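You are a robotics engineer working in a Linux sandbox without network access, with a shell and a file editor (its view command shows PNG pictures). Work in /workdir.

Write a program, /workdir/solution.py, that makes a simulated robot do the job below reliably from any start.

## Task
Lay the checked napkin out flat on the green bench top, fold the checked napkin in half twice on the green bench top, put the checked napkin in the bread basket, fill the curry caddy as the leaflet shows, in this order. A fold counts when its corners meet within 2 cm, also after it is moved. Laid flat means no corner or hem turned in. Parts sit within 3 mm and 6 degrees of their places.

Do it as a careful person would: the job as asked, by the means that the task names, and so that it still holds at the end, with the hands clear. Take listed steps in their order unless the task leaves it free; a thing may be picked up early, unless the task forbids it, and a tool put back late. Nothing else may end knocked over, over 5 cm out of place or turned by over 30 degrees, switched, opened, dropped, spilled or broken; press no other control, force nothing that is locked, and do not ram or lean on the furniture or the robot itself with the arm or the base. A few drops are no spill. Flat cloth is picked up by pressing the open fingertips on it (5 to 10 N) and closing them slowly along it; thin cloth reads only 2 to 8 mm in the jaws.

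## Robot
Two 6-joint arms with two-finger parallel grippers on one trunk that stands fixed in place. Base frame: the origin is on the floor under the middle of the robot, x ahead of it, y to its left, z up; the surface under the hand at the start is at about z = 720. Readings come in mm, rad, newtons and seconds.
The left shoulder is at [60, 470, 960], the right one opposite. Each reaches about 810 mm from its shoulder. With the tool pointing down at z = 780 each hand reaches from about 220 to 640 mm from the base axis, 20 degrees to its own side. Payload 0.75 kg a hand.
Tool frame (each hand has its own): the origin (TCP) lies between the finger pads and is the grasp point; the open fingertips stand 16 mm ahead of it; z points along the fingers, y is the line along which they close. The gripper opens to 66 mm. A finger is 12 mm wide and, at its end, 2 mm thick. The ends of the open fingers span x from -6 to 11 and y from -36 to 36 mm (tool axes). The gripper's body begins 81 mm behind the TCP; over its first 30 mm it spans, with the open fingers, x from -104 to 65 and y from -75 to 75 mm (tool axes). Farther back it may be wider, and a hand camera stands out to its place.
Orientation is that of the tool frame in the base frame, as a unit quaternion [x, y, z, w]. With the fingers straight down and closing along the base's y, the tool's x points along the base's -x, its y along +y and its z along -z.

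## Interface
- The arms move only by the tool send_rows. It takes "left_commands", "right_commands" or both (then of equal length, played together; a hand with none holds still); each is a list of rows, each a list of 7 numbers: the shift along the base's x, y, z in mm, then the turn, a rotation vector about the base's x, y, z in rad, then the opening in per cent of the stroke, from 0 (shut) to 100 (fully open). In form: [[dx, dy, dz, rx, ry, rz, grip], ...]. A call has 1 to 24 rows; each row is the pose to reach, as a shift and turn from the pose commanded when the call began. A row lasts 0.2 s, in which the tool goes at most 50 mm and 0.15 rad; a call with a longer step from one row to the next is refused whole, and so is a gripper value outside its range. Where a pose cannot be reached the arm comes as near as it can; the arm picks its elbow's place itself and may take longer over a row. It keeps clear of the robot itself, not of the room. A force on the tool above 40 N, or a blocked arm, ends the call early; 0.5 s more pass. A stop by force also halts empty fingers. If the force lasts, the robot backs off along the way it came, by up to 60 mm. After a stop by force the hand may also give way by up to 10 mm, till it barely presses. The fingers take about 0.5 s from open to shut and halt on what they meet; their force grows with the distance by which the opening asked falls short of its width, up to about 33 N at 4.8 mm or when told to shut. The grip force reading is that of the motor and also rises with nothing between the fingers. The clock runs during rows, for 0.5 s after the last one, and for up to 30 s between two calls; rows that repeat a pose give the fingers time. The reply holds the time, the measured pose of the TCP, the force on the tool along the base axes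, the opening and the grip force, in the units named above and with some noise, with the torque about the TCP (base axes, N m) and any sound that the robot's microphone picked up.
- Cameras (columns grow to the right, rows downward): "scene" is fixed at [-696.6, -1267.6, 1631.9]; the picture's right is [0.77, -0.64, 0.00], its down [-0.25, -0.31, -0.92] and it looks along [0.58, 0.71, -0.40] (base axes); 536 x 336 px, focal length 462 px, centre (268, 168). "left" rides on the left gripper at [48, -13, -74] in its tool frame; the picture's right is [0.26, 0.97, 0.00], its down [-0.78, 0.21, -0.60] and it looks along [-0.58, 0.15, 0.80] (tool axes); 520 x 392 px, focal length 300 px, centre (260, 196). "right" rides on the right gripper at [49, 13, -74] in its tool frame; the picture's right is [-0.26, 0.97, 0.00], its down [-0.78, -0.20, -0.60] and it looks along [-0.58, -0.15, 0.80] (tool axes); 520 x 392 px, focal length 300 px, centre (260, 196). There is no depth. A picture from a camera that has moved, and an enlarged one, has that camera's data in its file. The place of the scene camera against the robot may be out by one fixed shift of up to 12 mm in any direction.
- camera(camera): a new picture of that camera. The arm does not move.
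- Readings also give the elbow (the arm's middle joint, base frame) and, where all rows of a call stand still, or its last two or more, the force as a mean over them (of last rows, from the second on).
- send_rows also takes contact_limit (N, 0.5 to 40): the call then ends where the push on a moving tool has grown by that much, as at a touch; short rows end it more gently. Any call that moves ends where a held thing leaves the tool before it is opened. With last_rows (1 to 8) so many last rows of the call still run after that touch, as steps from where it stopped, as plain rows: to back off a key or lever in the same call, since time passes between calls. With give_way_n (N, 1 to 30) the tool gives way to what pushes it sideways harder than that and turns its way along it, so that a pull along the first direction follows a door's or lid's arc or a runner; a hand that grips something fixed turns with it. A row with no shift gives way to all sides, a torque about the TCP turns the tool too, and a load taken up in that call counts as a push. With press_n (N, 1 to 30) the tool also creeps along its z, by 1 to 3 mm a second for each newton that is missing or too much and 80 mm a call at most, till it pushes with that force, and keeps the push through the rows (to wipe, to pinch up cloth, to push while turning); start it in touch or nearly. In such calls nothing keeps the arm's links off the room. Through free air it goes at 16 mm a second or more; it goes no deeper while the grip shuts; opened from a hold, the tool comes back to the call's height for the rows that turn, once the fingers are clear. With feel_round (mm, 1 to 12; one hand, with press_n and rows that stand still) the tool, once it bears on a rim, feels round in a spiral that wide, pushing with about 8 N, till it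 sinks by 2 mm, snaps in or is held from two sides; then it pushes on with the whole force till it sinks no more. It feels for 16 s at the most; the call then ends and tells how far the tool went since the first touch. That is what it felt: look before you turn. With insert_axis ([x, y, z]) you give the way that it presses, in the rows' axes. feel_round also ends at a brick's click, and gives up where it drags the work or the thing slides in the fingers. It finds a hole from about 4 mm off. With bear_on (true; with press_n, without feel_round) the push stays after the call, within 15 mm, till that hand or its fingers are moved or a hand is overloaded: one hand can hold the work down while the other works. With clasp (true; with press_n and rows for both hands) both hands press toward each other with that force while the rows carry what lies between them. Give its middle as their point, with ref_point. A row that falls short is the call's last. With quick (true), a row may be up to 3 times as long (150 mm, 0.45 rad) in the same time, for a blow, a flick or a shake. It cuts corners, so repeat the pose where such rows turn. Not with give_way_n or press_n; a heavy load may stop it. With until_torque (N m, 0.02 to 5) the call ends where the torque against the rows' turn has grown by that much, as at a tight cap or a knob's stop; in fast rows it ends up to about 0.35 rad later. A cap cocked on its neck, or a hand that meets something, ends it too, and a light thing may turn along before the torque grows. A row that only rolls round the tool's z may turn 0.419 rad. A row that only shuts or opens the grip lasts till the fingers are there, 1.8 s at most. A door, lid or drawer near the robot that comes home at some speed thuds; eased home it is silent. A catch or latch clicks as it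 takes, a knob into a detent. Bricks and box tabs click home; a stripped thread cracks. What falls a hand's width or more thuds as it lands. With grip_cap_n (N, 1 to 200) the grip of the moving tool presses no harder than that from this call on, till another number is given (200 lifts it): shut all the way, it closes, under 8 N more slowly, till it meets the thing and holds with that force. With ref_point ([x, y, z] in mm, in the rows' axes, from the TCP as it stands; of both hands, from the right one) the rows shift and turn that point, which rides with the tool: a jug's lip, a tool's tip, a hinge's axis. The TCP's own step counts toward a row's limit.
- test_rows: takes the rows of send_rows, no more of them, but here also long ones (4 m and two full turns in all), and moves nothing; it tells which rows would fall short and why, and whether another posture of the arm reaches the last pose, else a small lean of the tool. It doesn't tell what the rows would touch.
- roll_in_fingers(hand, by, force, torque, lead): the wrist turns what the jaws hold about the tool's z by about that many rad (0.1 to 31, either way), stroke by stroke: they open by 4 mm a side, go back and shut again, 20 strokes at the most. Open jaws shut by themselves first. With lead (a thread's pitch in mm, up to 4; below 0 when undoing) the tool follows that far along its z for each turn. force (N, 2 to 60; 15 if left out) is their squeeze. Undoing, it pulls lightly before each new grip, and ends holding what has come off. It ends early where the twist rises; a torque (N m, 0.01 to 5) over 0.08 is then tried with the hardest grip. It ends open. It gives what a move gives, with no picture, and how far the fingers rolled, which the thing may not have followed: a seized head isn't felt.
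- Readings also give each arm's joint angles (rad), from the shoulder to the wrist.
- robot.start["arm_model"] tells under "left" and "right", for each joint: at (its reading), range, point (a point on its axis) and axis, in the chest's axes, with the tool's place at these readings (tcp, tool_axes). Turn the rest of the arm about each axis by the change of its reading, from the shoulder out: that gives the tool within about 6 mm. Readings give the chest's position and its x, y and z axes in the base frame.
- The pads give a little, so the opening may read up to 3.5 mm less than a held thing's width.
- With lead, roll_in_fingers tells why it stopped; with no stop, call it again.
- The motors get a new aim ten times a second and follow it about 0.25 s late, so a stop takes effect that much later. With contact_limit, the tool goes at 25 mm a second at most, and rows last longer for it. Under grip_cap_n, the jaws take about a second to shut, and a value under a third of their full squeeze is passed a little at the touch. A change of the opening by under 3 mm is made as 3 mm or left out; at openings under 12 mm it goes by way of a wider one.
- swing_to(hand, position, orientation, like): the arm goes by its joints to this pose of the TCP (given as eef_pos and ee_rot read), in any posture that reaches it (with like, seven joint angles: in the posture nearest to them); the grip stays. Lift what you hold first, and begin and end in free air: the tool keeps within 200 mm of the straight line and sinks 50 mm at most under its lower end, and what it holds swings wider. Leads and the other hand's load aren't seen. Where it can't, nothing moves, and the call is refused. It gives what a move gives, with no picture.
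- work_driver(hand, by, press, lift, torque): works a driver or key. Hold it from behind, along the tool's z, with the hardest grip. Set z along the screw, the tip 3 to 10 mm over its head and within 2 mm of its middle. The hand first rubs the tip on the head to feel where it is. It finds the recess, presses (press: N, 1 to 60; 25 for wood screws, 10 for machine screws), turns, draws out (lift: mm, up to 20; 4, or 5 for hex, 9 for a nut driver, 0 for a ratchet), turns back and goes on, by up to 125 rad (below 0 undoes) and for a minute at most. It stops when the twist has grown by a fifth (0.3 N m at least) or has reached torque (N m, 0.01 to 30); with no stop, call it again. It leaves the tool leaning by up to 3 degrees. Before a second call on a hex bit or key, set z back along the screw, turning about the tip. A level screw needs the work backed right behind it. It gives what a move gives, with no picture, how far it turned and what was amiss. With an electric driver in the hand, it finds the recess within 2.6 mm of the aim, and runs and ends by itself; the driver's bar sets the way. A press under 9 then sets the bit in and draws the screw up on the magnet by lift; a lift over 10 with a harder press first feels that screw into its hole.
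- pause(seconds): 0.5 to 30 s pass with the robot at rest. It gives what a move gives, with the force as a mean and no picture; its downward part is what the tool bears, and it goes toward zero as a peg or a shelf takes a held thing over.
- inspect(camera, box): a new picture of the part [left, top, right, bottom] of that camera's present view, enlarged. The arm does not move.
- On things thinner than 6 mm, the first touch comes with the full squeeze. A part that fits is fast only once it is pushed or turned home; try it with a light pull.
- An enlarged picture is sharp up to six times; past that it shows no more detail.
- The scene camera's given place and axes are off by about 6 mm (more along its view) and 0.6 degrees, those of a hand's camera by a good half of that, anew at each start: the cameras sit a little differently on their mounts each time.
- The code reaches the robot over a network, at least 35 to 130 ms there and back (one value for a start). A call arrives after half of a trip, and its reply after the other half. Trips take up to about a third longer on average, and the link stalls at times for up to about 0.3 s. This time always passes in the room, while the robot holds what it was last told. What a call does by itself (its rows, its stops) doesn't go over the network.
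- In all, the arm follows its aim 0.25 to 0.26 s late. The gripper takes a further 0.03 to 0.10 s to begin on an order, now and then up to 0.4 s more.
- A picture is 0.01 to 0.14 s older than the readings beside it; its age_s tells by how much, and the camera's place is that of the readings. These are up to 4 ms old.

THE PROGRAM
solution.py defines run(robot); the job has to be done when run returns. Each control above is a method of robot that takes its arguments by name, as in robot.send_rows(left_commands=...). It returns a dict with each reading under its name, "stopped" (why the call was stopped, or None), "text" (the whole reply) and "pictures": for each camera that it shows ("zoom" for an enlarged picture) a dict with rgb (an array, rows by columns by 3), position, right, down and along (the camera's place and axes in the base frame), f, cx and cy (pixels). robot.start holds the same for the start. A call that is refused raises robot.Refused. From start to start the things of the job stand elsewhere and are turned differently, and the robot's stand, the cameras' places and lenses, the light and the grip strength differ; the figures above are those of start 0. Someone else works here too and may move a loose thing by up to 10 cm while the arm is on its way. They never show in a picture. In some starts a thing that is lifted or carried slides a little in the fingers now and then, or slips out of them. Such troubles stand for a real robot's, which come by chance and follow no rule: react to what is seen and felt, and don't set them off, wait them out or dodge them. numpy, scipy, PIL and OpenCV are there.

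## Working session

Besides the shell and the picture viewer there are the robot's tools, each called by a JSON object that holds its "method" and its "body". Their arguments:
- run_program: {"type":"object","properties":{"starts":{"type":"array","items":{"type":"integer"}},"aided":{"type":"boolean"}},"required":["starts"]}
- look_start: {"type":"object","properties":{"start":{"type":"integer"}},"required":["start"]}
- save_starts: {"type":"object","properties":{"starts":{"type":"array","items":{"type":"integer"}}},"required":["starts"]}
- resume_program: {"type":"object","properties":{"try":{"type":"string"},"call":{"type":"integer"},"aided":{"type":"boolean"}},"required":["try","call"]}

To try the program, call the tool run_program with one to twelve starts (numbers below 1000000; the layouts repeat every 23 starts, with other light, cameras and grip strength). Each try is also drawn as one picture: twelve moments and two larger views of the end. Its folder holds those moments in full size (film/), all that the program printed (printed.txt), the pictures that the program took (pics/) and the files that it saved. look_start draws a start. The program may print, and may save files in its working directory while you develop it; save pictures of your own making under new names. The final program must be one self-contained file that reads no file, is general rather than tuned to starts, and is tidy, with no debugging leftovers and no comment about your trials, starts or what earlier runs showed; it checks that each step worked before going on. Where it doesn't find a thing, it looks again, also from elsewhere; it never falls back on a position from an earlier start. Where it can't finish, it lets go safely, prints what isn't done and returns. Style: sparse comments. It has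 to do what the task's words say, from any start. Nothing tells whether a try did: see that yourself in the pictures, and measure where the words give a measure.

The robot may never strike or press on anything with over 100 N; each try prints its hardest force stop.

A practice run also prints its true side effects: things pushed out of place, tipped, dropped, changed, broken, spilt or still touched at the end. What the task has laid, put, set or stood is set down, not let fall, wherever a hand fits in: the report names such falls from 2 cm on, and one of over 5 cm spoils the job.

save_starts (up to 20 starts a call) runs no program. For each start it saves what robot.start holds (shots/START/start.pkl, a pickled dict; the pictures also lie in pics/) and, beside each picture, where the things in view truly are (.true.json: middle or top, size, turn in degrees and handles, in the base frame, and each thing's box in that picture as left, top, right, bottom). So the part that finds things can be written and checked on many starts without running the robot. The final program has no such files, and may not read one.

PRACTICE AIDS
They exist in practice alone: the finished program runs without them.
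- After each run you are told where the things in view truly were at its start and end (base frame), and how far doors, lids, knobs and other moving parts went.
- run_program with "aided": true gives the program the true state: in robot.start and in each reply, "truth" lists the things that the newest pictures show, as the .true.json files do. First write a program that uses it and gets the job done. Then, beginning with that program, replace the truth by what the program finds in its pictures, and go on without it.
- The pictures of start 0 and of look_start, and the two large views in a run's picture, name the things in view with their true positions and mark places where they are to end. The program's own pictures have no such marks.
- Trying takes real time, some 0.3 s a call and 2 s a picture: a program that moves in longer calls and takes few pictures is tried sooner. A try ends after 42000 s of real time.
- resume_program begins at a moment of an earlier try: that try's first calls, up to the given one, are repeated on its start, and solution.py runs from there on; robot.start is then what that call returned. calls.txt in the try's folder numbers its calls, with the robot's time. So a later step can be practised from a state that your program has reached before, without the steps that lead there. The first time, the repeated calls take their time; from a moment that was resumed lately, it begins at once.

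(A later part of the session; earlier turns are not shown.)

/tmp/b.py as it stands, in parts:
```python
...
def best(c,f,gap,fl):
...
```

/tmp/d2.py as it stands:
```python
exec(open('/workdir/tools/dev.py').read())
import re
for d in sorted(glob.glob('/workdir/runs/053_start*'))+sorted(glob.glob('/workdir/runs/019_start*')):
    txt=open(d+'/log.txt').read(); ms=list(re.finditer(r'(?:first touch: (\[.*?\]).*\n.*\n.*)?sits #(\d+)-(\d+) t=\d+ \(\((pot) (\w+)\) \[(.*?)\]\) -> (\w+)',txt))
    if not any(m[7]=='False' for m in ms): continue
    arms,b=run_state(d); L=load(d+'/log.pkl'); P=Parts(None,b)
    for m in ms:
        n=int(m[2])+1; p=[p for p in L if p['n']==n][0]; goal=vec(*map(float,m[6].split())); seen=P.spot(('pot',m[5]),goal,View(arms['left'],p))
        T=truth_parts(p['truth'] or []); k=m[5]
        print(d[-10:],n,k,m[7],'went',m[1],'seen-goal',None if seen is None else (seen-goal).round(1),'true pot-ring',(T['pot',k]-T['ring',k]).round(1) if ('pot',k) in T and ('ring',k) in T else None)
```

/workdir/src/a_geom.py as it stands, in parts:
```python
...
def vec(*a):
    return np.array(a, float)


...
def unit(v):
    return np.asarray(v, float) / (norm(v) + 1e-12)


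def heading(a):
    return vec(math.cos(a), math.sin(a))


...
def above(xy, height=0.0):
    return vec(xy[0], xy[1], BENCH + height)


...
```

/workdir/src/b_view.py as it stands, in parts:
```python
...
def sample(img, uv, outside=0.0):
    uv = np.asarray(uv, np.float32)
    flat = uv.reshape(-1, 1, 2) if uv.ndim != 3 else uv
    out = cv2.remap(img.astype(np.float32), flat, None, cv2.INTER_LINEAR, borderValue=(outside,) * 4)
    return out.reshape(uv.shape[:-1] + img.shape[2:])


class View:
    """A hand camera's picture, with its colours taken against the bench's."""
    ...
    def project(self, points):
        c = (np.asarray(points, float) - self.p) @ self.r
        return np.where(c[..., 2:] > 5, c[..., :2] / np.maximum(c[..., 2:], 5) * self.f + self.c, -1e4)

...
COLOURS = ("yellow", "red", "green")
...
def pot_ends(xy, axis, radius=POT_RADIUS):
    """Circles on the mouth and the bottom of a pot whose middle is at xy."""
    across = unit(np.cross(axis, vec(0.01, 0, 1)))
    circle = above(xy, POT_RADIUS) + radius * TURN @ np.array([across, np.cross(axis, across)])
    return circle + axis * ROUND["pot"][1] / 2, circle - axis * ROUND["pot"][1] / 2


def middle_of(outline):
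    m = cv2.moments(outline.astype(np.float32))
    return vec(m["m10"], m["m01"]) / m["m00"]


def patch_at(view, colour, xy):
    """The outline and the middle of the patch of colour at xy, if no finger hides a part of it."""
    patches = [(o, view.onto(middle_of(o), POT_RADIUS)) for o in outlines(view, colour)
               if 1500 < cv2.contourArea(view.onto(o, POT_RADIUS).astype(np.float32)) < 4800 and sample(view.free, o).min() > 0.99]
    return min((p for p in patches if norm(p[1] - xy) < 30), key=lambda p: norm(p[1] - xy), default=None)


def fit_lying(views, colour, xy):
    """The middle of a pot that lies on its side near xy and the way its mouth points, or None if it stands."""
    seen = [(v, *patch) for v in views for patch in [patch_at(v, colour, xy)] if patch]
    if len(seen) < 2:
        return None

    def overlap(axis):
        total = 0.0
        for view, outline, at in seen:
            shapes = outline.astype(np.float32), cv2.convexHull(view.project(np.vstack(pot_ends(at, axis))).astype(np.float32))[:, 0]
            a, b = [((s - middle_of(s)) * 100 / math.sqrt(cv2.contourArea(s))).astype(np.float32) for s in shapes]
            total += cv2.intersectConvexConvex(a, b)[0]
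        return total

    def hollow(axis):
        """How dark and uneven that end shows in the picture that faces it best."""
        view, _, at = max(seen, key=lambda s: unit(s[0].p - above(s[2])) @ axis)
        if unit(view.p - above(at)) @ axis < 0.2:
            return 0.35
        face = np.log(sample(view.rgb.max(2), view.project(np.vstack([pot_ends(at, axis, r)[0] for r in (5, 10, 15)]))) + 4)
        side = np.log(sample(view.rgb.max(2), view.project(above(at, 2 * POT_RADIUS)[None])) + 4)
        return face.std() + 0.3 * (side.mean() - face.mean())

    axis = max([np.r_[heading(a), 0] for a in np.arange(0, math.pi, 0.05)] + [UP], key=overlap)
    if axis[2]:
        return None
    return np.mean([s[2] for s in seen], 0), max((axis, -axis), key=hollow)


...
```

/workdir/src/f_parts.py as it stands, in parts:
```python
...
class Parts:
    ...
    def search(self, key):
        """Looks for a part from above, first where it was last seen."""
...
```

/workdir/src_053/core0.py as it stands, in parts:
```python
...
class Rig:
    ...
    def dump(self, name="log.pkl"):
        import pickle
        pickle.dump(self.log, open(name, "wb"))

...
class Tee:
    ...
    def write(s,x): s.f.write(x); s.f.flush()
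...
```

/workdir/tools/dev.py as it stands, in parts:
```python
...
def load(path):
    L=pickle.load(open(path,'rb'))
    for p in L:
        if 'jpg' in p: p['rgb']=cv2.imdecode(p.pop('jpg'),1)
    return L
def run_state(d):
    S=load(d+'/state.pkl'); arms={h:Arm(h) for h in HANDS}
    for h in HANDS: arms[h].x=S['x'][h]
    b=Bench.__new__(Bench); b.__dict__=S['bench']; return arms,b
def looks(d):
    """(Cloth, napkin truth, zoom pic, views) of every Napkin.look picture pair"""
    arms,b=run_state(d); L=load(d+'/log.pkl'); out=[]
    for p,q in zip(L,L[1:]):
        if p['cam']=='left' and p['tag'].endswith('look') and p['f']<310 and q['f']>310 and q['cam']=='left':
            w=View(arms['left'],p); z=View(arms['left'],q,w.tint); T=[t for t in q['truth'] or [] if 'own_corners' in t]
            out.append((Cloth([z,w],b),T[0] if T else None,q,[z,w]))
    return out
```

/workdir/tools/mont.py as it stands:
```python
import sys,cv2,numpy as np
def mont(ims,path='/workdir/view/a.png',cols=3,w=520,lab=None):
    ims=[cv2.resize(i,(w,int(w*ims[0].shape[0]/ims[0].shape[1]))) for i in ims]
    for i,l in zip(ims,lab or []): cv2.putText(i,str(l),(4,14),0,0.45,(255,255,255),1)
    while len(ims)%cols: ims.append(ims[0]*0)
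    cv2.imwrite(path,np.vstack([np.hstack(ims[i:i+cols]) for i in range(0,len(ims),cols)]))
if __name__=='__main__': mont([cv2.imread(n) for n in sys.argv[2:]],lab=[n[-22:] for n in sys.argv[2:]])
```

{"method": "run_program", "body": {"starts": [23,25,28,29,24,27,33,34,37,38,39,40], "aided": true}}

```text
start 23: the program ran to its end; ended at 520 s after 409 calls; force stops 0; side effects: cc chutney lid is still touched; picture: runs/054_start23/film.png
truly, at the start (base frame, mm): checked napkin middle [293.0, 69.0, 738.0], its own corners [[197.0, 65.0, 731.0], [293.0, 20.0, 721.0], [413.0, 67.0, 728.0], [273.0, 223.0, 743.0]], 27% lying open; green bench top top [490.0, 63.0, 720.0], turned -90.0 degrees; roti basket top [432.0, -257.0, 724.0], turned -83.0 degrees; curry caddy middle [389.0, 420.0, 732.0], turned -93.0 degrees; yellow dhal pot middle [288.0, 315.0, 741.0], turned 100.0 degrees; yellow pot lid middle [296.0, 229.0, 732.0], turned 45.0 degrees; red curry pot middle [213.0, 424.0, 741.0], turned 161.0 degrees; red pot lid middle [287.0, 406.0, 732.0], turned 92.0 degrees; green chutney pot middle [504.0, 396.0, 741.0], turned 67.0 degrees; green pot lid middle [288.0, 542.0, 732.0], turned -163.0 degrees; bread basket middle [432.0, -257.0, 737.0], turned -83.0 degrees; leaflet middle [673.0, 330.0, 853.0], turned -97.0 degrees
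truly, at the end (base frame, mm): checked napkin middle [311.0, -23.0, 737.0], its own corners [[221.0, -54.0, 721.0], [310.0, -80.0, 721.0], [402.0, 35.0, 721.0], [241.0, 122.0, 721.0]], 28% lying open; green bench top top [490.0, 63.0, 720.0], turned -90.0 degrees; roti basket top [432.0, -257.0, 724.0], turned -83.0 degrees; curry caddy middle [383.0, 423.0, 732.0], turned -93.0 degrees; yellow dhal pot middle [387.0, 495.0, 753.0], turned 178.0 degrees; yellow pot lid middle [386.0, 495.0, 780.0], turned 86.0 degrees; red curry pot middle [384.0, 423.0, 753.0], turned 123.0 degrees; red pot lid middle [384.0, 423.0, 780.0], turned 64.0 degrees; green chutney pot middle [380.0, 351.0, 753.0], turned 35.0 degrees; green pot lid middle [294.0, 540.0, 850.0], turned -163.0 degrees; bread basket middle [432.0, -257.0, 737.0], turned -83.0 degrees; leaflet middle [673.0, 330.0, 853.0], turned -97.0 degrees
EXCEPTION

start 25: the program ran to its end; ended at 287 s after 240 calls; force stops 0; side effects: none; picture: runs/054_start25/film.png
truly, at the start (base frame, mm): checked napkin middle [413.0, 53.0, 741.0], its own corners [[310.0, 75.0, 721.0], [386.0, 5.0, 720.0], [525.0, 5.0, 721.0], [408.0, 103.0, 734.0]], 21% lying open; green bench top top [540.0, 113.0, 720.0], turned -90.0 degrees; roti basket top [484.0, -252.0, 724.0], turned -122.0 degrees; curry caddy middle [513.0, 512.0, 732.0], turned -1.0 degrees; yellow dhal pot middle [266.0, 585.0, 741.0], turned 102.0 degrees; yellow pot lid middle [543.0, 352.0, 732.0], turned -40.0 degrees; red curry pot middle [372.0, 245.0, 741.0], turned -47.0 degrees; red pot lid middle [266.0, 352.0, 732.0], turned 79.0 degrees; green chutney pot middle [330.0, 497.0, 741.0], turned 140.0 degrees; green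 pot lid middle [243.0, 464.0, 732.0], turned -87.0 degrees; bread basket middle [484.0, -252.0, 737.0], turned -122.0 degrees; leaflet middle [771.0, 406.0, 853.0], turned -89.0 degrees
truly, at the end (base frame, mm): checked napkin middle [413.0, 53.0, 741.0], its own corners [[310.0, 75.0, 721.0], [386.0, 5.0, 720.0], [525.0, 5.0, 721.0], [408.0, 103.0, 734.0]], 21% lying open; green bench top top [540.0, 113.0, 720.0], turned -90.0 degrees; roti basket top [484.0, -252.0, 724.0], turned -122.0 degrees; curry caddy middle [513.0, 513.0, 732.0], turned -1.0 degrees; yellow dhal pot middle [442.0, 515.0, 753.0], turned 104.0 degrees; yellow pot lid middle [442.0, 514.0, 780.0], turned -19.0 degrees; red curry pot middle [513.0, 513.0, 753.0], turned -115.0 degrees; red pot lid middle [513.0, 512.0, 780.0], turned 111.0 degrees; green chutney pot middle [585.0, 511.0, 753.0], turned 139.0 degrees; green pot lid middle [585.0, 511.0, 780.0], turned -23.0 degrees; bread basket middle [484.0, -252.0, 737.0], turned -122.0 degrees; leaflet middle [771.0, 406.0, 853.0], turned -89.0 degrees; desk fan speed dial middle [539.0, -762.0, 897.0], turned to 0.0 degrees (shut 0.0, open 120.0)
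truly, parts that move: desk fan speed dial turns from 0 (shut) to 120 (open) degrees: 0 at the start, 0 to 0 on the way, 0 at the end

start 28: the program ran to its end; ended at 521 s after 429 calls; force stops 0; side effects: cc curry lid is still touched; picture: runs/054_start28/film.png
truly, at the start (base frame, mm): checked napkin middle [328.0, 62.0, 741.0], its own corners [[236.0, 118.0, 721.0], [254.0, -22.0, 721.0], [392.0, -21.0, 721.0], [351.0, 188.0, 721.0]], 29% lying open; green bench top top [490.0, 63.0, 720.0], turned -90.0 degrees; roti basket top [413.0, -223.0, 724.0], turned -81.0 degrees; curry caddy middle [385.0, 378.0, 732.0], turned -90.0 degrees; yellow dhal pot middle [275.0, 241.0, 741.0], turned -90.0 degrees; yellow pot lid middle [217.0, 379.0, 732.0], turned -152.0 degrees; red curry pot middle [475.0, 339.0, 741.0], turned -140.0 degrees; red pot lid middle [254.0, 577.0, 732.0], turned 66.0 degrees; green chutney pot middle [354.0, 545.0, 741.0], turned 106.0 degrees; green pot lid middle [239.0, 472.0, 732.0], turned 26.0 degrees; bread basket middle [413.0, -223.0, 737.0], turned -81.0 degrees; leaflet middle [690.0, 278.0, 853.0], turned -90.0 degrees
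truly, at the end (base frame, mm): checked napkin middle [328.0, 62.0, 741.0], its own corners [[236.0, 118.0, 721.0], [254.0, -22.0, 721.0], [392.0, -21.0, 721.0], [351.0, 188.0, 721.0]], 29% lying open; green bench top top [490.0, 63.0, 720.0], turned -90.0 degrees; roti basket top [413.0, -223.0, 724.0], turned -81.0 degrees; curry caddy middle [382.0, 379.0, 732.0], turned -91.0 degrees; yellow dhal pot middle [384.0, 450.0, 753.0], turned -93.0 degrees; yellow pot lid middle [384.0, 450.0, 780.0], turned -128.0 degrees; red curry pot middle [382.0, 379.0, 753.0], turned -23.0 degrees; red pot lid middle [285.0, 380.0, 765.0], turned -16.0 degrees; green chutney pot middle [381.0, 306.0, 753.0], turned 138.0 degrees; green pot lid middle [239.0, 472.0, 732.0], turned 26.0 degrees; bread basket middle [413.0, -223.0, 737.0], turned -81.0 degrees; leaflet middle [690.0, 278.0, 853.0], turned -90.0 degrees
EXCEPTION

start 29: the program ran to its end; ended at 252 s after 225 calls; force stops 0; side effects: none; picture: runs/054_start29/film.png
truly, at the start (base frame, mm): checked napkin middle [426.0, 68.0, 740.0], its own corners [[345.0, 138.0, 731.0], [345.0, 9.0, 721.0], [443.0, -32.0, 721.0], [492.0, 137.0, 751.0]], 28% lying open; roti basket top [441.0, -190.0, 724.0], turned -71.0 degrees; curry caddy middle [492.0, 439.0, 732.0], turned 102.0 degrees; yellow dhal pot middle [384.0, 479.0, 741.0], turned 71.0 degrees; yellow pot lid middle [308.0, 367.0, 732.0], turned 1.0 degrees; red curry pot middle [348.0, 224.0, 741.0], turned -92.0 degrees; red pot lid middle [268.0, 437.0, 732.0], turned -4.0 degrees; green chutney pot middle [382.0, 617.0, 741.0], turned 94.0 degrees; green pot lid middle [235.0, 537.0, 732.0], turned 2.0 degrees; bread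 basket middle [441.0, -190.0, 737.0], turned -71.0 degrees; leaflet middle [715.0, 391.0, 853.0], turned -96.0 degrees
truly, at the end (base frame, mm): checked napkin middle [426.0, 68.0, 740.0], its own corners [[345.0, 138.0, 731.0], [345.0, 9.0, 721.0], [443.0, -32.0, 721.0], [492.0, 137.0, 751.0]], 28% lying open; green bench top top [540.0, 113.0, 720.0], turned -90.0 degrees; roti basket top [441.0, -190.0, 724.0], turned -71.0 degrees; curry caddy middle [495.0, 439.0, 732.0], turned 101.0 degrees; yellow dhal pot middle [509.0, 368.0, 753.0], turned 53.0 degrees; yellow pot lid middle [509.0, 369.0, 780.0], turned -11.0 degrees; red curry pot middle [495.0, 438.0, 753.0], turned -88.0 degrees; red pot lid middle [495.0, 439.0, 780.0], turned 76.0 degrees; green chutney pot middle [482.0, 509.0, 753.0], turned 86.0 degrees; green pot lid middle [482.0, 509.0, 780.0], turned -46.0 degrees; bread basket middle [441.0, -190.0, 737.0], turned -71.0 degrees; leaflet middle [715.0, 391.0, 853.0], turned -96.0 degrees

start 24: the program ran to its end; ended at 267 s after 217 calls; force stops 0; side effects: none; picture: runs/054_start24/film.png
truly, at the start (base frame, mm): checked napkin middle [491.0, 12.0, 736.0], its own corners [[390.0, 54.0, 721.0], [454.0, -44.0, 721.0], [602.0, -44.0, 721.0], [570.0, 167.0, 721.0]], 35% lying open; green bench top top [590.0, 63.0, 720.0], turned -90.0 degrees; roti basket top [425.0, -248.0, 724.0], turned -69.0 degrees; curry caddy middle [535.0, 383.0, 732.0], turned -82.0 degrees; yellow dhal pot middle [399.0, 363.0, 741.0], turned -122.0 degrees; yellow pot lid middle [291.0, 274.0, 732.0], turned 116.0 degrees; red curry pot middle [423.0, 189.0, 741.0], turned -35.0 degrees; red pot lid middle [280.0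, 496.0, 732.0], turned 16.0 degrees; green chutney pot middle [371.0, 466.0, 741.0], turned -122.0 degrees; green pot lid middle [310.0, 367.0, 732.0], turned -85.0 degrees; bread basket middle [425.0, -248.0, 737.0], turned -69.0 degrees; leaflet middle [763.0, 271.0, 853.0], turned -95.0 degrees
truly, at the end (base frame, mm): checked napkin middle [491.0, 12.0, 736.0], its own corners [[390.0, 54.0, 721.0], [454.0, -44.0, 721.0], [602.0, -44.0, 721.0], [570.0, 167.0, 721.0]], 35% lying open; green bench top top [590.0, 63.0, 720.0], turned -90.0 degrees; roti basket top [425.0, -248.0, 724.0], turned -69.0 degrees; curry caddy middle [537.0, 382.0, 732.0], turned -83.0 degrees; yellow dhal pot middle [528.0, 453.0, 753.0], turned -137.0 degrees; yellow pot lid middle [528.0, 453.0, 780.0], turned 132.0 degrees; red curry pot middle [537.0, 382.0, 753.0], turned -42.0 degrees; red pot lid middle [537.0, 383.0, 780.0], turned 0.0 degrees; green chutney pot middle [547.0, 311.0, 753.0], turned -161.0 degrees; green pot lid middle [547.0, 311.0, 780.0], turned -78.0 degrees; bread basket middle [425.0, -248.0, 737.0], turned -69.0 degrees; leaflet middle [763.0, 271.0, 853.0], turned -95.0 degrees

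start 27: the program ran to its end; ended at 521 s after 426 calls; force stops 0; side effects: cc dhal lid is still touched; picture: runs/054_start27/film.png
truly, at the start (base frame, mm): checked napkin middle [442.0, 44.0, 740.0], its own corners [[331.0, 49.0, 721.0], [405.0, -35.0, 721.0], [536.0, -22.0, 721.0], [422.0, 104.0, 722.0]], 22% lying open; green bench top top [590.0, 63.0, 720.0], turned -90.0 degrees; roti basket top [416.0, -272.0, 724.0], turned -80.0 degrees; curry caddy middle [546.0, 392.0, 732.0], turned 112.0 degrees; yellow dhal pot middle [361.0, 393.0, 741.0], turned 100.0 degrees; yellow pot lid middle [291.0, 159.0, 732.0], turned -17.0 degrees; red curry pot middle [381.0, 294.0, 741.0], turned -109.0 degrees; red pot lid middle [379.0, 591.0, 732.0], turned -169.0 degrees; green chutney pot middle [367.0, 511.0, 741.0], turned 15.0 degrees; green pot lid middle [284.0, 303.0, 732.0], turned 18.0 degrees; bread basket middle [416.0, -272.0, 737.0], turned -80.0 degrees; leaflet middle [745.0, 408.0, 853.0], turned -92.0 degrees
truly, at the end (base frame, mm): checked napkin middle [442.0, 44.0, 740.0], its own corners [[331.0, 49.0, 721.0], [405.0, -35.0, 721.0], [536.0, -22.0, 721.0], [422.0, 104.0, 722.0]], 22% lying open; green bench top top [590.0, 63.0, 720.0], turned -90.0 degrees; roti basket top [416.0, -272.0, 724.0], turned -80.0 degrees; curry caddy middle [546.0, 391.0, 732.0], turned 112.0 degrees; yellow dhal pot middle [573.0, 325.0, 753.0], turned 14.0 degrees; yellow pot lid middle [487.0, 309.0, 852.0], turned -67.0 degrees; green pot lid middle [284.0, 303.0, 732.0], turned 18.0 degrees; bread basket middle [416.0, -272.0, 737.0], turned -80.0 degrees; leaflet middle [745.0, 408.0, 853.0], turned -92.0 degrees
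EXCEPTION

start 33: the program ran to its end; ended at 224 s after 192 calls; force stops 0; side effects: none; picture: runs/054_start33/film.png
truly, at the start (base frame, mm): checked napkin middle [444.0, 55.0, 739.0], its own corners [[378.0, 92.0, 725.0], [399.0, -36.0, 721.0], [522.0, -16.0, 721.0], [476.0, 213.0, 738.0]], 26% lying open; green bench top top [590.0, 63.0, 720.0], turned -90.0 degrees; roti basket top [521.0, -205.0, 724.0], turned -56.0 degrees; curry caddy middle [507.0, 327.0, 732.0], turned -92.0 degrees; yellow dhal pot middle [356.0, 362.0, 741.0], turned -79.0 degrees; yellow pot lid middle [280.0, 109.0, 732.0], turned 7.0 degrees; red curry pot middle [387.0, 446.0, 741.0], turned -147.0 degrees; red pot lid middle [385.0, 225.0, 732.0], turned 159.0 degrees; green chutney pot middle [311.0, 576.0, 741.0], turned -25.0 degrees; green pot lid middle [485.0, 525.0, 732.0], turned -61.0 degrees; bread basket middle [521.0, -205.0, 737.0], turned -56.0 degrees; leaflet middle [735.0, 288.0, 853.0], turned -93.0 degrees
truly, at the end (base frame, mm): checked napkin middle [444.0, 55.0, 739.0], its own corners [[378.0, 92.0, 725.0], [399.0, -36.0, 721.0], [522.0, -16.0, 721.0], [476.0, 213.0, 738.0]], 26% lying open; green bench top top [590.0, 63.0, 720.0], turned -90.0 degrees; roti basket top [521.0, -205.0, 724.0], turned -56.0 degrees; curry caddy middle [507.0, 327.0, 732.0], turned -91.0 degrees; yellow dhal pot middle [508.0, 399.0, 753.0], turned 74.0 degrees; yellow pot lid middle [508.0, 399.0, 780.0], turned 35.0 degrees; red curry pot middle [506.0, 327.0, 753.0], turned 166.0 degrees; red pot lid middle [506.0, 327.0, 780.0], turned 168.0 degrees; green chutney pot middle [505.0, 256.0, 753.0], turned 5.0 degrees; green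 pot lid middle [505.0, 256.0, 780.0], turned -107.0 degrees; bread basket middle [521.0, -205.0, 737.0], turned -56.0 degrees; leaflet middle [735.0, 288.0, 853.0], turned -93.0 degrees

start 34: the program ran to its end; ended at 521 s after 480 calls; force stops 0; side effects: cc curry lid is still touched; picture: runs/054_start34/film.png
truly, at the start (base frame, mm): checked napkin middle [441.0, 77.0, 740.0], its own corners [[355.0, 128.0, 721.0], [367.0, 1.0, 723.0], [521.0, -20.0, 721.0], [516.0, 197.0, 721.0]], 27% lying open; green bench top top [540.0, 63.0, 720.0], turned -90.0 degrees; roti basket top [445.0, -289.0, 724.0], turned -78.0 degrees; curry caddy middle [565.0, 319.0, 732.0], turned 59.0 degrees; yellow dhal pot middle [394.0, 512.0, 741.0], turned 108.0 degrees; yellow pot lid middle [251.0, 254.0, 732.0], turned -99.0 degrees; red curry pot middle [362.0, 237.0, 741.0], turned -79.0 degrees; red pot lid middle [256.0, 577.0, 732.0], turned 130.0 degrees; green chutney pot middle [379.0, 373.0, 741.0], turned 36.0 degrees; green pot lid middle [240.0, 426.0, 732.0], turned -177.0 degrees; bread basket middle [445.0, -289.0, 737.0], turned -78.0 degrees; leaflet middle [775.0, 372.0, 853.0], turned -90.0 degrees
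truly, at the end (base frame, mm): checked napkin middle [441.0, 77.0, 740.0], its own corners [[355.0, 128.0, 721.0], [367.0, 1.0, 723.0], [521.0, -20.0, 721.0], [516.0, 197.0, 721.0]], 27% lying open; green bench top top [540.0, 63.0, 720.0], turned -90.0 degrees; roti basket top [445.0, -289.0, 724.0], turned -78.0 degrees; curry caddy middle [565.0, 319.0, 732.0], turned 59.0 degrees; yellow dhal pot middle [528.0, 257.0, 753.0], turned 119.0 degrees; yellow pot lid middle [528.0, 257.0, 780.0], turned -100.0 degrees; red curry pot middle [565.0, 319.0, 753.0], turned -49.0 degrees; red pot lid middle [478.0, 352.0, 732.0], turned 92.0 degrees; green chutney pot middle [601.0, 381.0, 753.0], turned -25.0 degrees; green pot lid middle [240.0, 426.0, 732.0], turned -177.0 degrees; bread basket middle [445.0, -289.0, 737.0], turned -78.0 degrees; leaflet middle [775.0, 372.0, 853.0], turned -90.0 degrees
EXCEPTION

start 37: the program ran to its end; ended at 520 s after 481 calls; force stops 0; side effects: none; picture: runs/054_start37/film.png
truly, at the start (base frame, mm): checked napkin middle [444.0, 84.0, 739.0], its own corners [[344.0, 72.0, 721.0], [437.0, 39.0, 721.0], [572.0, 77.0, 721.0], [441.0, 241.0, 721.0]], 29% lying open; green bench top top [540.0, 113.0, 720.0], turned -90.0 degrees; roti basket top [435.0, -245.0, 724.0], turned -100.0 degrees; curry caddy middle [511.0, 414.0, 732.0], turned -44.0 degrees; yellow dhal pot middle [360.0, 392.0, 741.0], turned -86.0 degrees; yellow pot lid middle [370.0, 599.0, 732.0], turned -108.0 degrees; red curry pot middle [330.0, 315.0, 741.0], turned -3.0 degrees; red pot lid middle [269.0, 491.0, 732.0], turned -103.0 degrees; green chutney pot middle [275.0, 409.0, 741.0], turned 31.0 degrees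; green pot lid middle [240.0, 595.0, 732.0], turned 179.0 degrees; bread basket middle [435.0, -245.0, 737.0], turned -100.0 degrees
truly, at the end (base frame, mm): checked napkin middle [444.0, 84.0, 739.0], its own corners [[344.0, 72.0, 721.0], [437.0, 39.0, 721.0], [572.0, 77.0, 721.0], [441.0, 241.0, 721.0]], 29% lying open; green bench top top [540.0, 113.0, 720.0], turned -90.0 degrees; roti basket top [435.0, -245.0, 724.0], turned -100.0 degrees; curry caddy middle [512.0, 413.0, 732.0], turned -44.0 degrees; yellow dhal pot middle [461.0, 463.0, 753.0], turned -73.0 degrees; yellow pot lid middle [461.0, 462.0, 780.0], turned -109.0 degrees; red curry pot middle [512.0, 413.0, 753.0], turned 153.0 degrees; red pot lid middle [512.0, 404.0, 786.0], turned 63.0 degrees; green chutney pot middle [564.0, 362.0, 753.0], turned -10.0 degrees; green pot lid middle [240.0, 595.0, 732.0], turned 179.0 degrees; leaflet middle [737.0, 393.0, 853.0], turned -91.0 degrees; bread basket middle [435.0, -245.0, 737.0], turned -100.0 degrees
EXCEPTION

start 38: the program ran to its end; ended at 228 s after 205 calls; force stops 0; side effects: none; picture: runs/054_start38/film.png
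truly, at the start (base frame, mm): checked napkin middle [417.0, 25.0, 741.0], its own corners [[340.0, 77.0, 728.0], [377.0, -19.0, 721.0], [483.0, -56.0, 721.0], [509.0, 160.0, 721.0]], 30% lying open; green bench top top [590.0, 63.0, 720.0], turned -90.0 degrees; roti basket top [391.0, -292.0, 724.0], turned -92.0 degrees; curry caddy middle [578.0, 435.0, 732.0], turned 117.0 degrees; yellow dhal pot middle [316.0, 308.0, 741.0], turned -170.0 degrees; yellow pot lid middle [408.0, 411.0, 732.0], turned 48.0 degrees; red curry pot middle [395.0, 321.0, 741.0], turned -175.0 degrees; red pot lid middle [295.0, 389.0, 732.0], turned -112.0 degrees; green chutney pot middle [429.0, 516.0, 741.0], turned -70.0 degrees; green pot lid middle [315.0, 481.0, 732.0], turned 115.0 degrees; bread basket middle [391.0, -292.0, 737.0], turned -92.0 degrees; leaflet middle [787.0, 370.0, 853.0], turned -94.0 degrees
truly, at the end (base frame, mm): checked napkin middle [417.0, 25.0, 741.0], its own corners [[340.0, 77.0, 728.0], [377.0, -19.0, 721.0], [483.0, -56.0, 721.0], [509.0, 160.0, 721.0]], 30% lying open; green bench top top [590.0, 63.0, 720.0], turned -90.0 degrees; roti basket top [391.0, -292.0, 724.0], turned -92.0 degrees; curry caddy middle [579.0, 435.0, 732.0], turned 118.0 degrees; yellow dhal pot middle [613.0, 371.0, 753.0], turned 143.0 degrees; yellow pot lid middle [613.0, 372.0, 780.0], turned 58.0 degrees; red curry pot middle [580.0, 434.0, 753.0], turned -165.0 degrees; red pot lid middle [580.0, 435.0, 780.0], turned -74.0 degrees; green chutney pot middle [546.0, 498.0, 753.0], turned -152.0 degrees; green pot lid middle [546.0, 498.0, 780.0], turned 105.0 degrees; bread basket middle [391.0, -292.0, 737.0], turned -92.0 degrees

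start 39: the program ran to its end; ended at 321 s after 259 calls; force stops 0; side effects: none; picture: runs/054_start39/film.png
truly, at the start (base frame, mm): checked napkin middle [477.0, 113.0, 741.0], its own corners [[371.0, 119.0, 721.0], [460.0, 41.0, 721.0], [589.0, 85.0, 721.0], [442.0, 146.0, 749.0]], 21% lying open; green bench top top [590.0, 63.0, 720.0], turned -90.0 degrees; roti basket top [384.0, -219.0, 724.0], turned -87.0 degrees; curry caddy middle [553.0, 450.0, 732.0], turned 70.0 degrees; yellow dhal pot middle [383.0, 503.0, 741.0], turned 89.0 degrees; yellow pot lid middle [294.0, 193.0, 732.0], turned -153.0 degrees; red curry pot middle [468.0, 244.0, 741.0], turned 28.0 degrees; red pot lid middle [284.0, 468.0, 732.0], turned -31.0 degrees; green chutney pot middle [417.0, 400.0, 741.0], turned 51.0 degrees; green pot lid middle [326.0, 353.0, 732.0], turned -74.0 degrees; bread basket middle [384.0, -219.0, 737.0], turned -87.0 degrees; leaflet middle [763.0, 362.0, 853.0], turned -90.0 degrees
truly, at the end (base frame, mm): checked napkin middle [468.0, 32.0, 738.0], its own corners [[370.0, -13.0, 721.0], [441.0, -38.0, 721.0], [567.0, 108.0, 721.0], [435.0, 38.0, 751.0]], 24% lying open; green bench top top [590.0, 63.0, 720.0], turned -90.0 degrees; roti basket top [384.0, -219.0, 724.0], turned -87.0 degrees; curry caddy middle [553.0, 450.0, 732.0], turned 70.0 degrees; yellow dhal pot middle [529.0, 382.0, 753.0], turned 126.0 degrees; yellow pot lid middle [528.0, 383.0, 780.0], turned -89.0 degrees; red curry pot middle [553.0, 450.0, 753.0], turned 88.0 degrees; red pot lid middle [553.0, 449.0, 780.0], turned -21.0 degrees; green chutney pot middle [578.0, 518.0, 753.0], turned 3.0 degrees; green pot lid middle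 [578.0, 518.0, 780.0], turned -33.0 degrees; bread basket middle [384.0, -219.0, 737.0], turned -87.0 degrees; leaflet middle [763.0, 362.0, 853.0], turned -90.0 degrees

start 40: the program ran to its end; ended at 262 s after 233 calls; force stops 0; side effects: none; picture: runs/054_start40/film.png
truly, at the start (base frame, mm): checked napkin middle [428.0, 78.0, 739.0], its own corners [[343.0, 131.0, 721.0], [391.0, 30.0, 721.0], [508.0, 20.0, 721.0], [462.0, 233.0, 721.0]], 28% lying open; green bench top top [590.0, 63.0, 720.0], turned -90.0 degrees; roti basket top [422.0, -222.0, 724.0], turned -116.0 degrees; curry caddy middle [499.0, 390.0, 732.0], turned 105.0 degrees; yellow dhal pot middle [395.0, 368.0, 741.0], turned -89.0 degrees; yellow pot lid middle [321.0, 182.0, 732.0], turned 9.0 degrees; red curry pot middle [316.0, 362.0, 741.0], turned 99.0 degrees; red pot lid middle [361.0, 532.0, 732.0], turned -143.0 degrees; green chutney pot middle [392.0, 447.0, 741.0], turned -83.0 degrees; green pot lid middle [305.0, 446.0, 732.0], turned 104.0 degrees; bread basket middle [422.0, -222.0, 737.0], turned -116.0 degrees; leaflet middle [734.0, 331.0, 853.0], turned -84.0 degrees
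truly, at the end (base frame, mm): checked napkin middle [428.0, 78.0, 739.0], its own corners [[343.0, 131.0, 721.0], [391.0, 30.0, 721.0], [508.0, 20.0, 721.0], [462.0, 233.0, 721.0]], 28% lying open; green bench top top [590.0, 63.0, 720.0], turned -90.0 degrees; roti basket top [422.0, -222.0, 724.0], turned -116.0 degrees; curry caddy middle [498.0, 390.0, 732.0], turned 105.0 degrees; yellow dhal pot middle [516.0, 321.0, 753.0], turned -89.0 degrees; yellow pot lid middle [516.0, 321.0, 780.0], turned 40.0 degrees; red curry pot middle [498.0, 390.0, 753.0], turned -112.0 degrees; red pot lid middle [498.0, 390.0, 780.0], turned -175.0 degrees; green chutney pot middle [481.0, 460.0, 753.0], turned -113.0 degrees; green pot lid middle [480.0, 460.0, 780.0], turned 96.0 degrees; bread basket middle [422.0, -222.0, 737.0], turned -116.0 degrees; leaflet middle [734.0, 331.0, 853.0], turned -84.0 degrees
```

```bash
cd /workdir; grep -h -E "LAID|LYING|true \[|after \[" runs/054_start*/log.txt | cut -c1-110 | paste - - - - 2>/dev/null | head -0; for s in 23 24 25 27 28 29 33 34 37 38 39 40; do echo "== $s: $(grep -E "LAID|LYING|true \[|after \[" runs/054_start$s/log.txt | tr -s ' ' | tr '\n' ';' | cut -c1-330)"; grep -E "  (aim|sits) #" runs/054_start$s/log.txt | awk '{k=substr($4,3,1) substr($5,1,1); if($1=="aim"){ if($NF=="None") printf "%s:aimNone ",k} else printf "%s:%s ",k,substr($NF,1,1)}'; echo; done
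```

```text
== 23: LAID mouth -127 [480. 464.];LYING views 3 3 (array([468.8, 467.1]), 46) #95; true [473.0, 466.0, 744.0] 136.0 90; after [484.0, 473.0, 741.0] 55.0 180;
pg:T py:F py:F py:F py:F py:T pr:T ly:T lr:T lg:aimNone lg:aimNone 
== 24: LAID mouth 109 [444. 296.];LYING views 4 4 (array([450.6, 299. ]), 109) #58; true [450.0, 300.0, 744.0] -161.0 90; after [451.0, 313.0, 741.0] -156.0 0;
py:T pr:T pg:T ly:T lr:aimNone lr:T lg:T 
== 25: LAID mouth 62 [444. 296.];LYING views 4 4 (array([449. , 295.7]), 60) #53; true [449.0, 294.0, 744.0] 151.0 90; after [445.0, 298.0, 741.0] -134.0 0;
pr:F pr:T py:T pg:T ly:T lr:T lg:T 
== 27: LAID mouth -149 [468. 296.];LYING views 4 4 (array([462.2, 303.3]), 26) #52; true [464.0, 304.0, 744.0] 117.0 89; after [464.0, 306.0, 749.0] 73.0 157;
py:T pr:T pg:T ly:F ly:F ly:F ly:F ly:F ly:F ly:F ly:F 
== 28: LAID mouth -105 [492. 296.];LYING views 4 4 (array([480.4, 299. ]), 72) #56; true [474.0, 305.0, 744.0] -16.0 90; after [476.0, 309.0, 749.0] -10.0 153;
pr:F pr:T py:T pg:T ly:T lr:F lr:F lr:F lr:F lr:F lr:F 
== 29: LAID mouth 32 [420. 308.];LYING views 4 4 (array([425.6, 299.6]), 29) #53; true [421.0, 305.0, 744.0] 118.0 90; after [418.0, 299.0, 741.0] 56.0 0;
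pg:T py:T pr:T ly:F ly:T lr:T lg:T 
== 33: LAID mouth -92 [396. 320.];LYING views 4 4 (array([405.4, 321.2]), -85) #56; true [410.0, 320.0, 744.0] 5.0 89; after [406.0, 329.0, 741.0] 61.0 0;
py:T pr:T pg:T ly:T lr:T lg:T 
== 34: LAID mouth -101 [432. 308.];LYING views 4 4 (array([434.9, 303.9]), 80) #52; true [444.0, 307.0, 744.0] -11.0 90; after [443.0, 300.0, 741.0] -58.0 180;
pr:T py:T pg:T ly:T lr:F lr:F lr:F lr:F lr:F lr:F lr:F lr:F lr:F 
== 37: LAID mouth -147 [444. 308.];LYING views 4 4 (array([438.3, 312.4]), 26) #54; true [440.0, 311.0, 744.0] 115.0 90; after [438.0, 307.0, 741.0] 132.0 180;
pr:T py:T pg:T ly:T lr:F lr:F lr:F lr:F lr:F lr:F lr:F lr:F lr:F 
== 38: LAID mouth 89 [480. 296.];LYING views 4 4 (array([473.1, 296.6]), 92) #52; true [472.0, 296.0, 744.0] -178.0 90; after [472.0, 307.0, 741.0] 172.0 0;
pg:T py:T pr:T ly:T lr:T lg:T 
== 39: LAID mouth -99 [468. 476.];LYING views 3 3 (array([468.4, 469.8]), -88) #120; true [462.0, 473.0, 744.0] -179.0 90; after [458.0, 467.0, 741.0] 146.0 0;
py:T pr:T pg:T ly:T lr:T lg:T 
== 40: LAID mouth -91 [336. 296.];LYING views 4 4 (array([335.9, 289.9]), -91) #59; true [339.0, 290.0, 744.0] 178.0 90; after [335.0, 280.0, 741.0] -135.0 0;
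pr:F pr:T py:T pg:T ly:T lr:T lg:T 
```

```bash
cd /workdir; cat > /tmp/d5.py <<'E'
exec(open('/workdir/tools/dev.py').read())
import re
ims=[];lab=[];DATA=[]
for d in sorted(glob.glob('/workdir/runs/054_start*')):
    txt=open(d+'/log.txt').read(); S=int(d[-2:]); col=COLOURS[S%3]
    mouth=math.radians(int(re.search(r'LAID mouth (-?\d+)',txt)[1])); m=re.search(r'LYING views (\d) \d \(array\(\[(.*?),(.*?)\]\), (-?\d+)\) #(\d+)',txt)
    xy=vec(float(m[2]),float(m[3])); a=math.radians(int(m[4])); ax=np.r_[heading(a),0]; ax*=np.sign(math.cos(a-mouth))
    arms,b=run_state(d); L=load(d+'/log.pkl'); V=[View(arms['left'],p) for p in L if p['n']<=int(m[5]) and p['cam']=='left'][-int(m[1]):]
    DATA.append((S,col,xy,ax,V))
    for e in (ax,-ax):
        v=max(V,key=lambda v:unit(v.p-above(xy))@e); o,at=patch_at(v,col,xy); c=middle_of(o).astype(int)
        im=cv2.resize(np.clip(v.rgb[c[1]-45:c[1]+45,c[0]-45:c[0]+45,::-1]*1.5,0,255).astype(np.uint8),None,fx=2.5,fy=2.5)
        cv2.polylines(im,[((v.project(pot_ends(at,e)[0])-c+45)*2.5).astype(np.int32)],True,(255,255,255))
        ims.append(im); lab.append('%d %s %.2f'%(S,'M' if e is ax else 'B',unit(v.p-above(xy))@e))
mont(ims,cols=6,w=225,lab=lab); pickle.dump(DATA,open('/tmp/ly.pkl','wb'))
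E
python3 /tmp/d5.py
```

```text
(no output)
```

View /workdir/view/a.png

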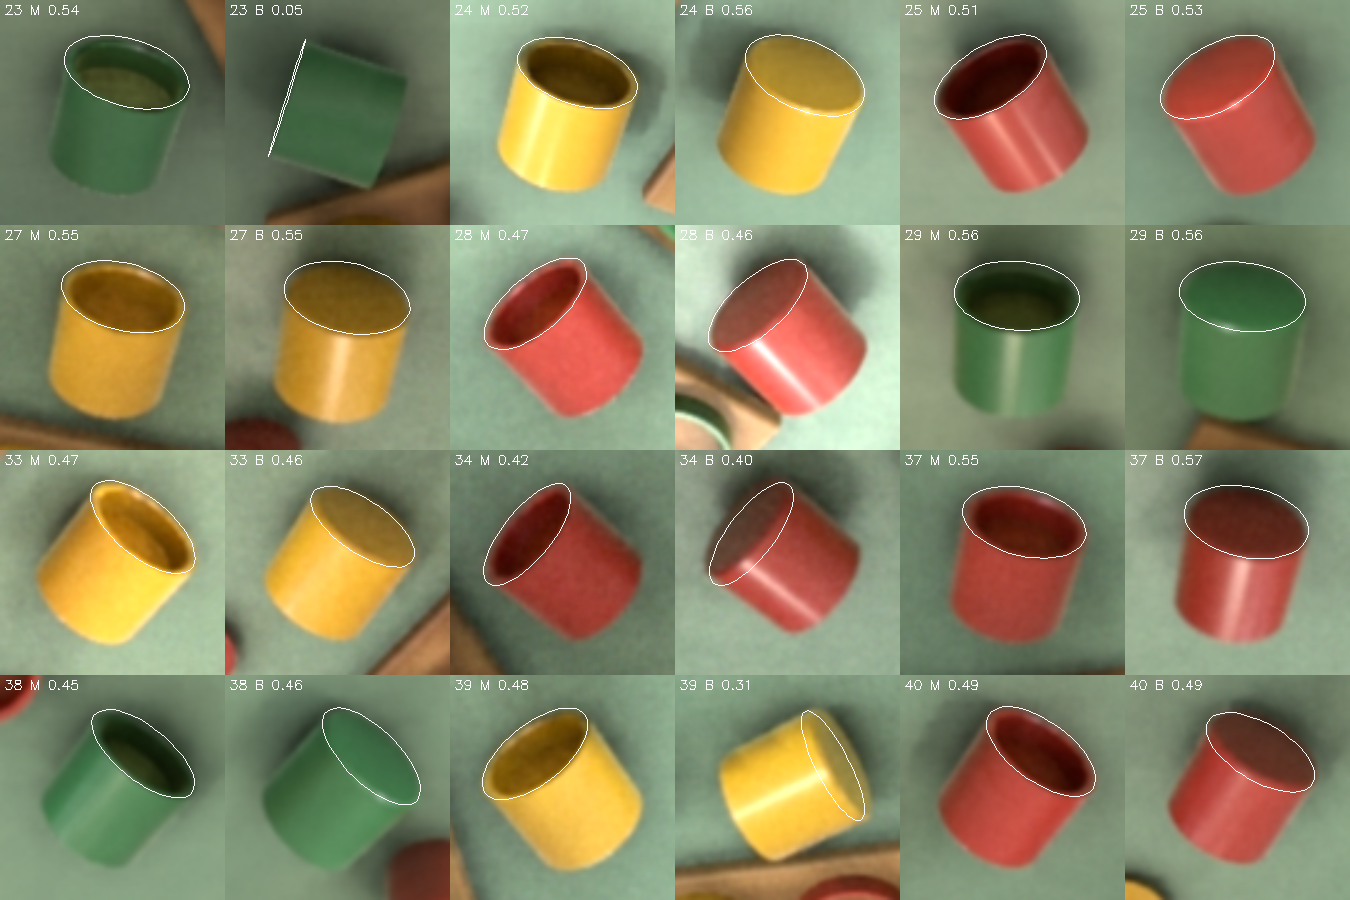

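```bash
cd /workdir; cat > /tmp/d6.py <<'E'
exec(open('/workdir/tools/dev.py').read())
for S,col,xy,ax,V in pickle.load(open('/tmp/ly.pkl','rb')):
    row=[]
    for e in (ax,-ax):
        v=max(V,key=lambda v:unit(v.p-above(xy))@e); o,at=patch_at(v,col,xy)
        ring=lambda *rs:np.log(sample(v.rgb,v.project(np.vstack([pot_ends(at,e,r)[0] for r in rs])))+4)
        f=ring(5,10,15); rim=ring(20,22)
        side=np.log(sample(v.rgb,v.project(np.vstack([pot_ends(at,e)[0]-e*d for d in (12,20,28)])))+4); n=np.tile(pot_ends(at,e)[0]-pot_ends(at,e,0)[0],(3,1))@unit(v.p-above(at))>8; side=side[n]
        sat=lambda x:np.median(x.max(1)-x[:,2])
        row.append('blue %.2f sat %.2f rim %.2f'%(np.median(side[:,2])-np.median(f[:,2]),sat(f)-sat(side),np.median(rim.mean(1))-np.median(f.mean(1))))
    print(S,col[:3],' || '.join(row))
E
python3 /tmp/d6.py
```

```text
23 gre blue 0.81 sat 0.30 rim 0.32 || blue 0.15 sat -0.02 rim 0.03
24 yel blue 2.26 sat 1.00 rim 0.91 || blue 0.29 sat -0.12 rim 0.01
25 red blue 2.23 sat 0.97 rim 1.12 || blue 0.38 sat 0.18 rim 0.05
27 yel blue 1.46 sat 0.90 rim 0.42 || blue 0.96 sat 0.36 rim 0.07
28 red blue 1.21 sat 0.58 rim 0.62 || blue 0.48 sat -0.06 rim 0.10
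29 gre blue 1.62 sat 0.51 rim 0.58 || blue 0.34 sat 0.08 rim 0.03
33 yel blue 1.47 sat 0.89 rim 0.67 || blue 0.45 sat -0.13 rim 0.08
34 red blue 1.24 sat 0.63 rim 0.72 || blue 0.34 sat -0.22 rim 0.07
37 red blue 1.31 sat 0.68 rim 0.56 || blue 0.90 sat 0.26 rim 0.16
38 gre blue 1.72 sat 0.44 rim 0.74 || blue 0.17 sat 0.02 rim 0.03
39 yel blue 1.72 sat 0.99 rim 0.43 || blue 0.05 sat -0.35 rim 0.07
40 red blue 1.56 sat 0.74 rim 0.75 || blue 0.59 sat -0.09 rim 0.07
```

```bash
cd /workdir; python3 - <<'E'
def sub(f,a,b):
    s=open(f).read(); assert s.count(a)==1,(f,a,s.count(a)); open(f,'w').write(s.replace(a,b))
B='src/b_view.py'
s=open(B).read(); a=s.index('    def hollow(axis):'); b=s.index('    axis = max([np.r_[heading(a), 0]')
s=s[:a]+'''    def hollow(axis):
        """How much darker than its rim that end's middle shows, in the picture that faces it best."""
        view, _, at = max(seen, key=lambda s: unit(s[0].p - above(s[2])) @ axis)
        if unit(view.p - above(at)) @ axis < 0.25:
            return 0.23
        rim, middle = [np.log(sample(view.rgb, view.project(np.vstack([pot_ends(at, axis, r)[0] for r in radii]))) + 4)
                       for radii in ((20, 22), (5, 10, 15))]
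        return np.median(rim.mean(1)) - np.median(middle.mean(1))

'''+s[b:]
open(B,'w').write(s)
E
cat > /tmp/d7.py <<'E'
exec(open('/workdir/tools/dev.py').read())
print([round(float(fit_lying(V,col,xy)[1]@ax),2) for S,col,xy,ax,V in pickle.load(open('/tmp/ly.pkl','rb'))])
E
python3 /tmp/d7.py; sed -i 's/053_start\*.))+sorted(glob.glob(.\/workdir\/runs\/019_start\*.))/054_start*'"'"'))/' /tmp/d2.py; python3 /tmp/d2.py; grep -E "pot yellow|call" runs/054_start23/log.txt | grep -E "aim|set_down.*12.00|call" | cut -c1-170 | head -20
```

```text
[1.0, 1.0, 1.0, 1.0, 1.0, 1.0, 1.0, 1.0, 1.0, 1.0, 1.0, 1.0]
54_start23 132 green True went [-6.7, -0.2, -11.7] seen-goal [-2.9  0.5 -2.8] true pot-ring [1.  0.8]
54_start23 161 yellow False went [-5.3, -2.2, -10.7] seen-goal [-0.7 -3.6 -2.5] true pot-ring [-0.  -0.8]
54_start23 201 yellow False went [-4.2, -1.4, -4.9] seen-goal [-6.9 -0.1  5.6] true pot-ring [-0.8  0.1]
54_start23 240 yellow False went [-7.6, 4.4, -0.4] seen-goal [-5.8  4.3 -4. ] true pot-ring [-0.5  0. ]
54_start23 280 yellow False went [-4.2, 1.2, -5.8] seen-goal [ 4.7  0.5 -4.1] true pot-ring [1.5 0. ]
54_start23 319 yellow True went [-3.8, 1.3, -10.1] seen-goal [ 2.4 -0.1 -4.1] true pot-ring [0.2 0.1]
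54_start23 339 red True went [-0.3, -0.7, -8.8] seen-goal [ 0.8 -0.8 -1. ] true pot-ring [1. 0.]
54_start25 88 red False went None seen-goal [-5.2  2.7  0.6] true pot-ring [-2.  1.]
54_start25 131 red True went [-7.3, -2.8, -7.0] seen-goal [-0.6 -0.1 -0.7] true pot-ring [0. 0.]
54_start25 159 yellow True went [-0.9, -1.9, -10.8] seen-goal [ 1.6  0.2 -3.3] true pot-ring [1.  0.7]
54_start25 180 green True went [-3.2, -0.4, -11.2] seen-goal [-0.4 -1.1 -2.5] true pot-ring [ 0.  -1.7]
54_start28 104 red False went [-5.8, 0.2, -1.0] seen-goal [-3.7 -0.  -6.8] true pot-ring None
54_start28 146 red True went [-4.9, 3.1, -12.0] seen-goal [-1.6  1.3 -6.6] true pot-ring None
54_start28 167 yellow True went [-0.9, 1.0, -10.8] seen-goal [ 1.  -1.1 -1.4] true pot-ring [0.7 0. ]
54_start28 188 green True went [0.6, 1.3, -9.8] seen-goal [ 0.8 -0.4 -0.2] true pot-ring [ 0.3 -0. ]
54_start40 93 red False went None seen-goal [-5.7  2.1  2.9] true pot-ring [-2.  2.]
54_start40 130 red True went [-0.8, -0.8, -9.4] seen-goal [ 0.7 -1.8 -2. ] true pot-ring [ 0. -1.]
54_start40 153 yellow True went [-3.0, -0.2, -11.7] seen-goal [ 1.2  0.4 -2.8] true pot-ring [-0.6  0.5]
54_start40 174 green True went [0.1, -0.2, -8.6] seen-goal [ 1.2 -0.  -1. ] true pot-ring [0.6 0.5]
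   ! call 29 t=36.3 pull.pinch ['stopped in row 5 (left hand): the held thing left the tool; the commanded pose is now the measured one']
   ! call 129 t=168.8 seat.set_down ['the left tool went since the first touch: [-6.7, -0.2, -11.7]', 'stopped in row 2 (left hand): it sank and bears again, or is held f
  aim #149-151 t=189 ((pot yellow) (ring yellow) 0 [  1.5  -0.  -23.5] (135 160)) -> ([386.5 494.2 777.2] M [388.1 494.3 753.5])
   ! call 158 t=207.7 seat.set_down ['the left tool went since the first touch: [-5.3, -2.2, -10.7]', 'stopped in row 2 (left hand): it sank and bears again, or is held f
  set_down #151-160 t=210 ((pot yellow) [388.1 494.3 753.5] M 12.00) -> True
  aim #187-189 t=238 ((pot yellow) (ring yellow) 0 [ -0.3  -0.  -23.4] (190 160 135)) -> ([384.2 491.8 775.5] M [384.2 491.7 752.9])
   ! call 196 t=260.9 seat.set_down ['the left tool went since the first touch: [-4.2, -1.4, -4.9]']
  set_down #189-200 t=266 ((pot yellow) [384.2 491.7 752.9] M 12.00) -> True
  aim #228-230 t=293 ((pot yellow) (ring yellow) 0 [  1.9  -0.  -22.8] (135 160)) -> ([384.3 491.8 778.3] M [386.5 492.1 755.5])
   ! call 237 t=313.9 seat.set_down ['the left tool went since the first touch: [-7.6, 4.4, -0.4]']
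  set_down #230-239 t=317 ((pot yellow) [386.5 492.1 755.5] M 12.00) -> True
  aim #266-268 t=344 ((pot yellow) (ring yellow) 0 [ -0.5  -0.  -23.7] (135 160)) -> ([375.2 497.3 778.7] M [375.5 497.6 754.8])
   ! call 275 t=364.1 seat.set_down ['the left tool went since the first touch: [-4.2, 1.2, -5.8]', 'stopped in row 2 (left hand): it sank and bears again, or is held fro
  set_down #268-279 t=370 ((pot yellow) [375.5 497.6 754.8] M 12.00) -> True
  aim #307-309 t=398 ((pot yellow) (ring yellow) 0 [  0.7   0.  -23.4] (190 160 135)) -> ([378.5 497.8 778.3] M [379.9 497.8 754.8])
   ! call 316 t=418.4 seat.set_down ['the left tool went since the first touch: [-3.8, 1.3, -10.1]', 'stopped in row 2 (left hand): it sank and bears again, or is held fr
  set_down #309-318 t=421 ((pot yellow) [379.9 497.8 754.8] M 12.00) -> True
   ! call 336 t=444.2 seat.set_down ['the left tool went since the first touch: [-0.3, -0.7, -8.8]', 'stopped in row 2 (left hand): it sank and bears again, or is held fr
  aim #349-351 t=459 ((lid yellow) (pot yellow) 0 [0.7 0.  3.8] (135 160)) -> ([381.8 497.1 778.7] M [382.3 497.3 782.2])
Traceback (most recent call last):
```

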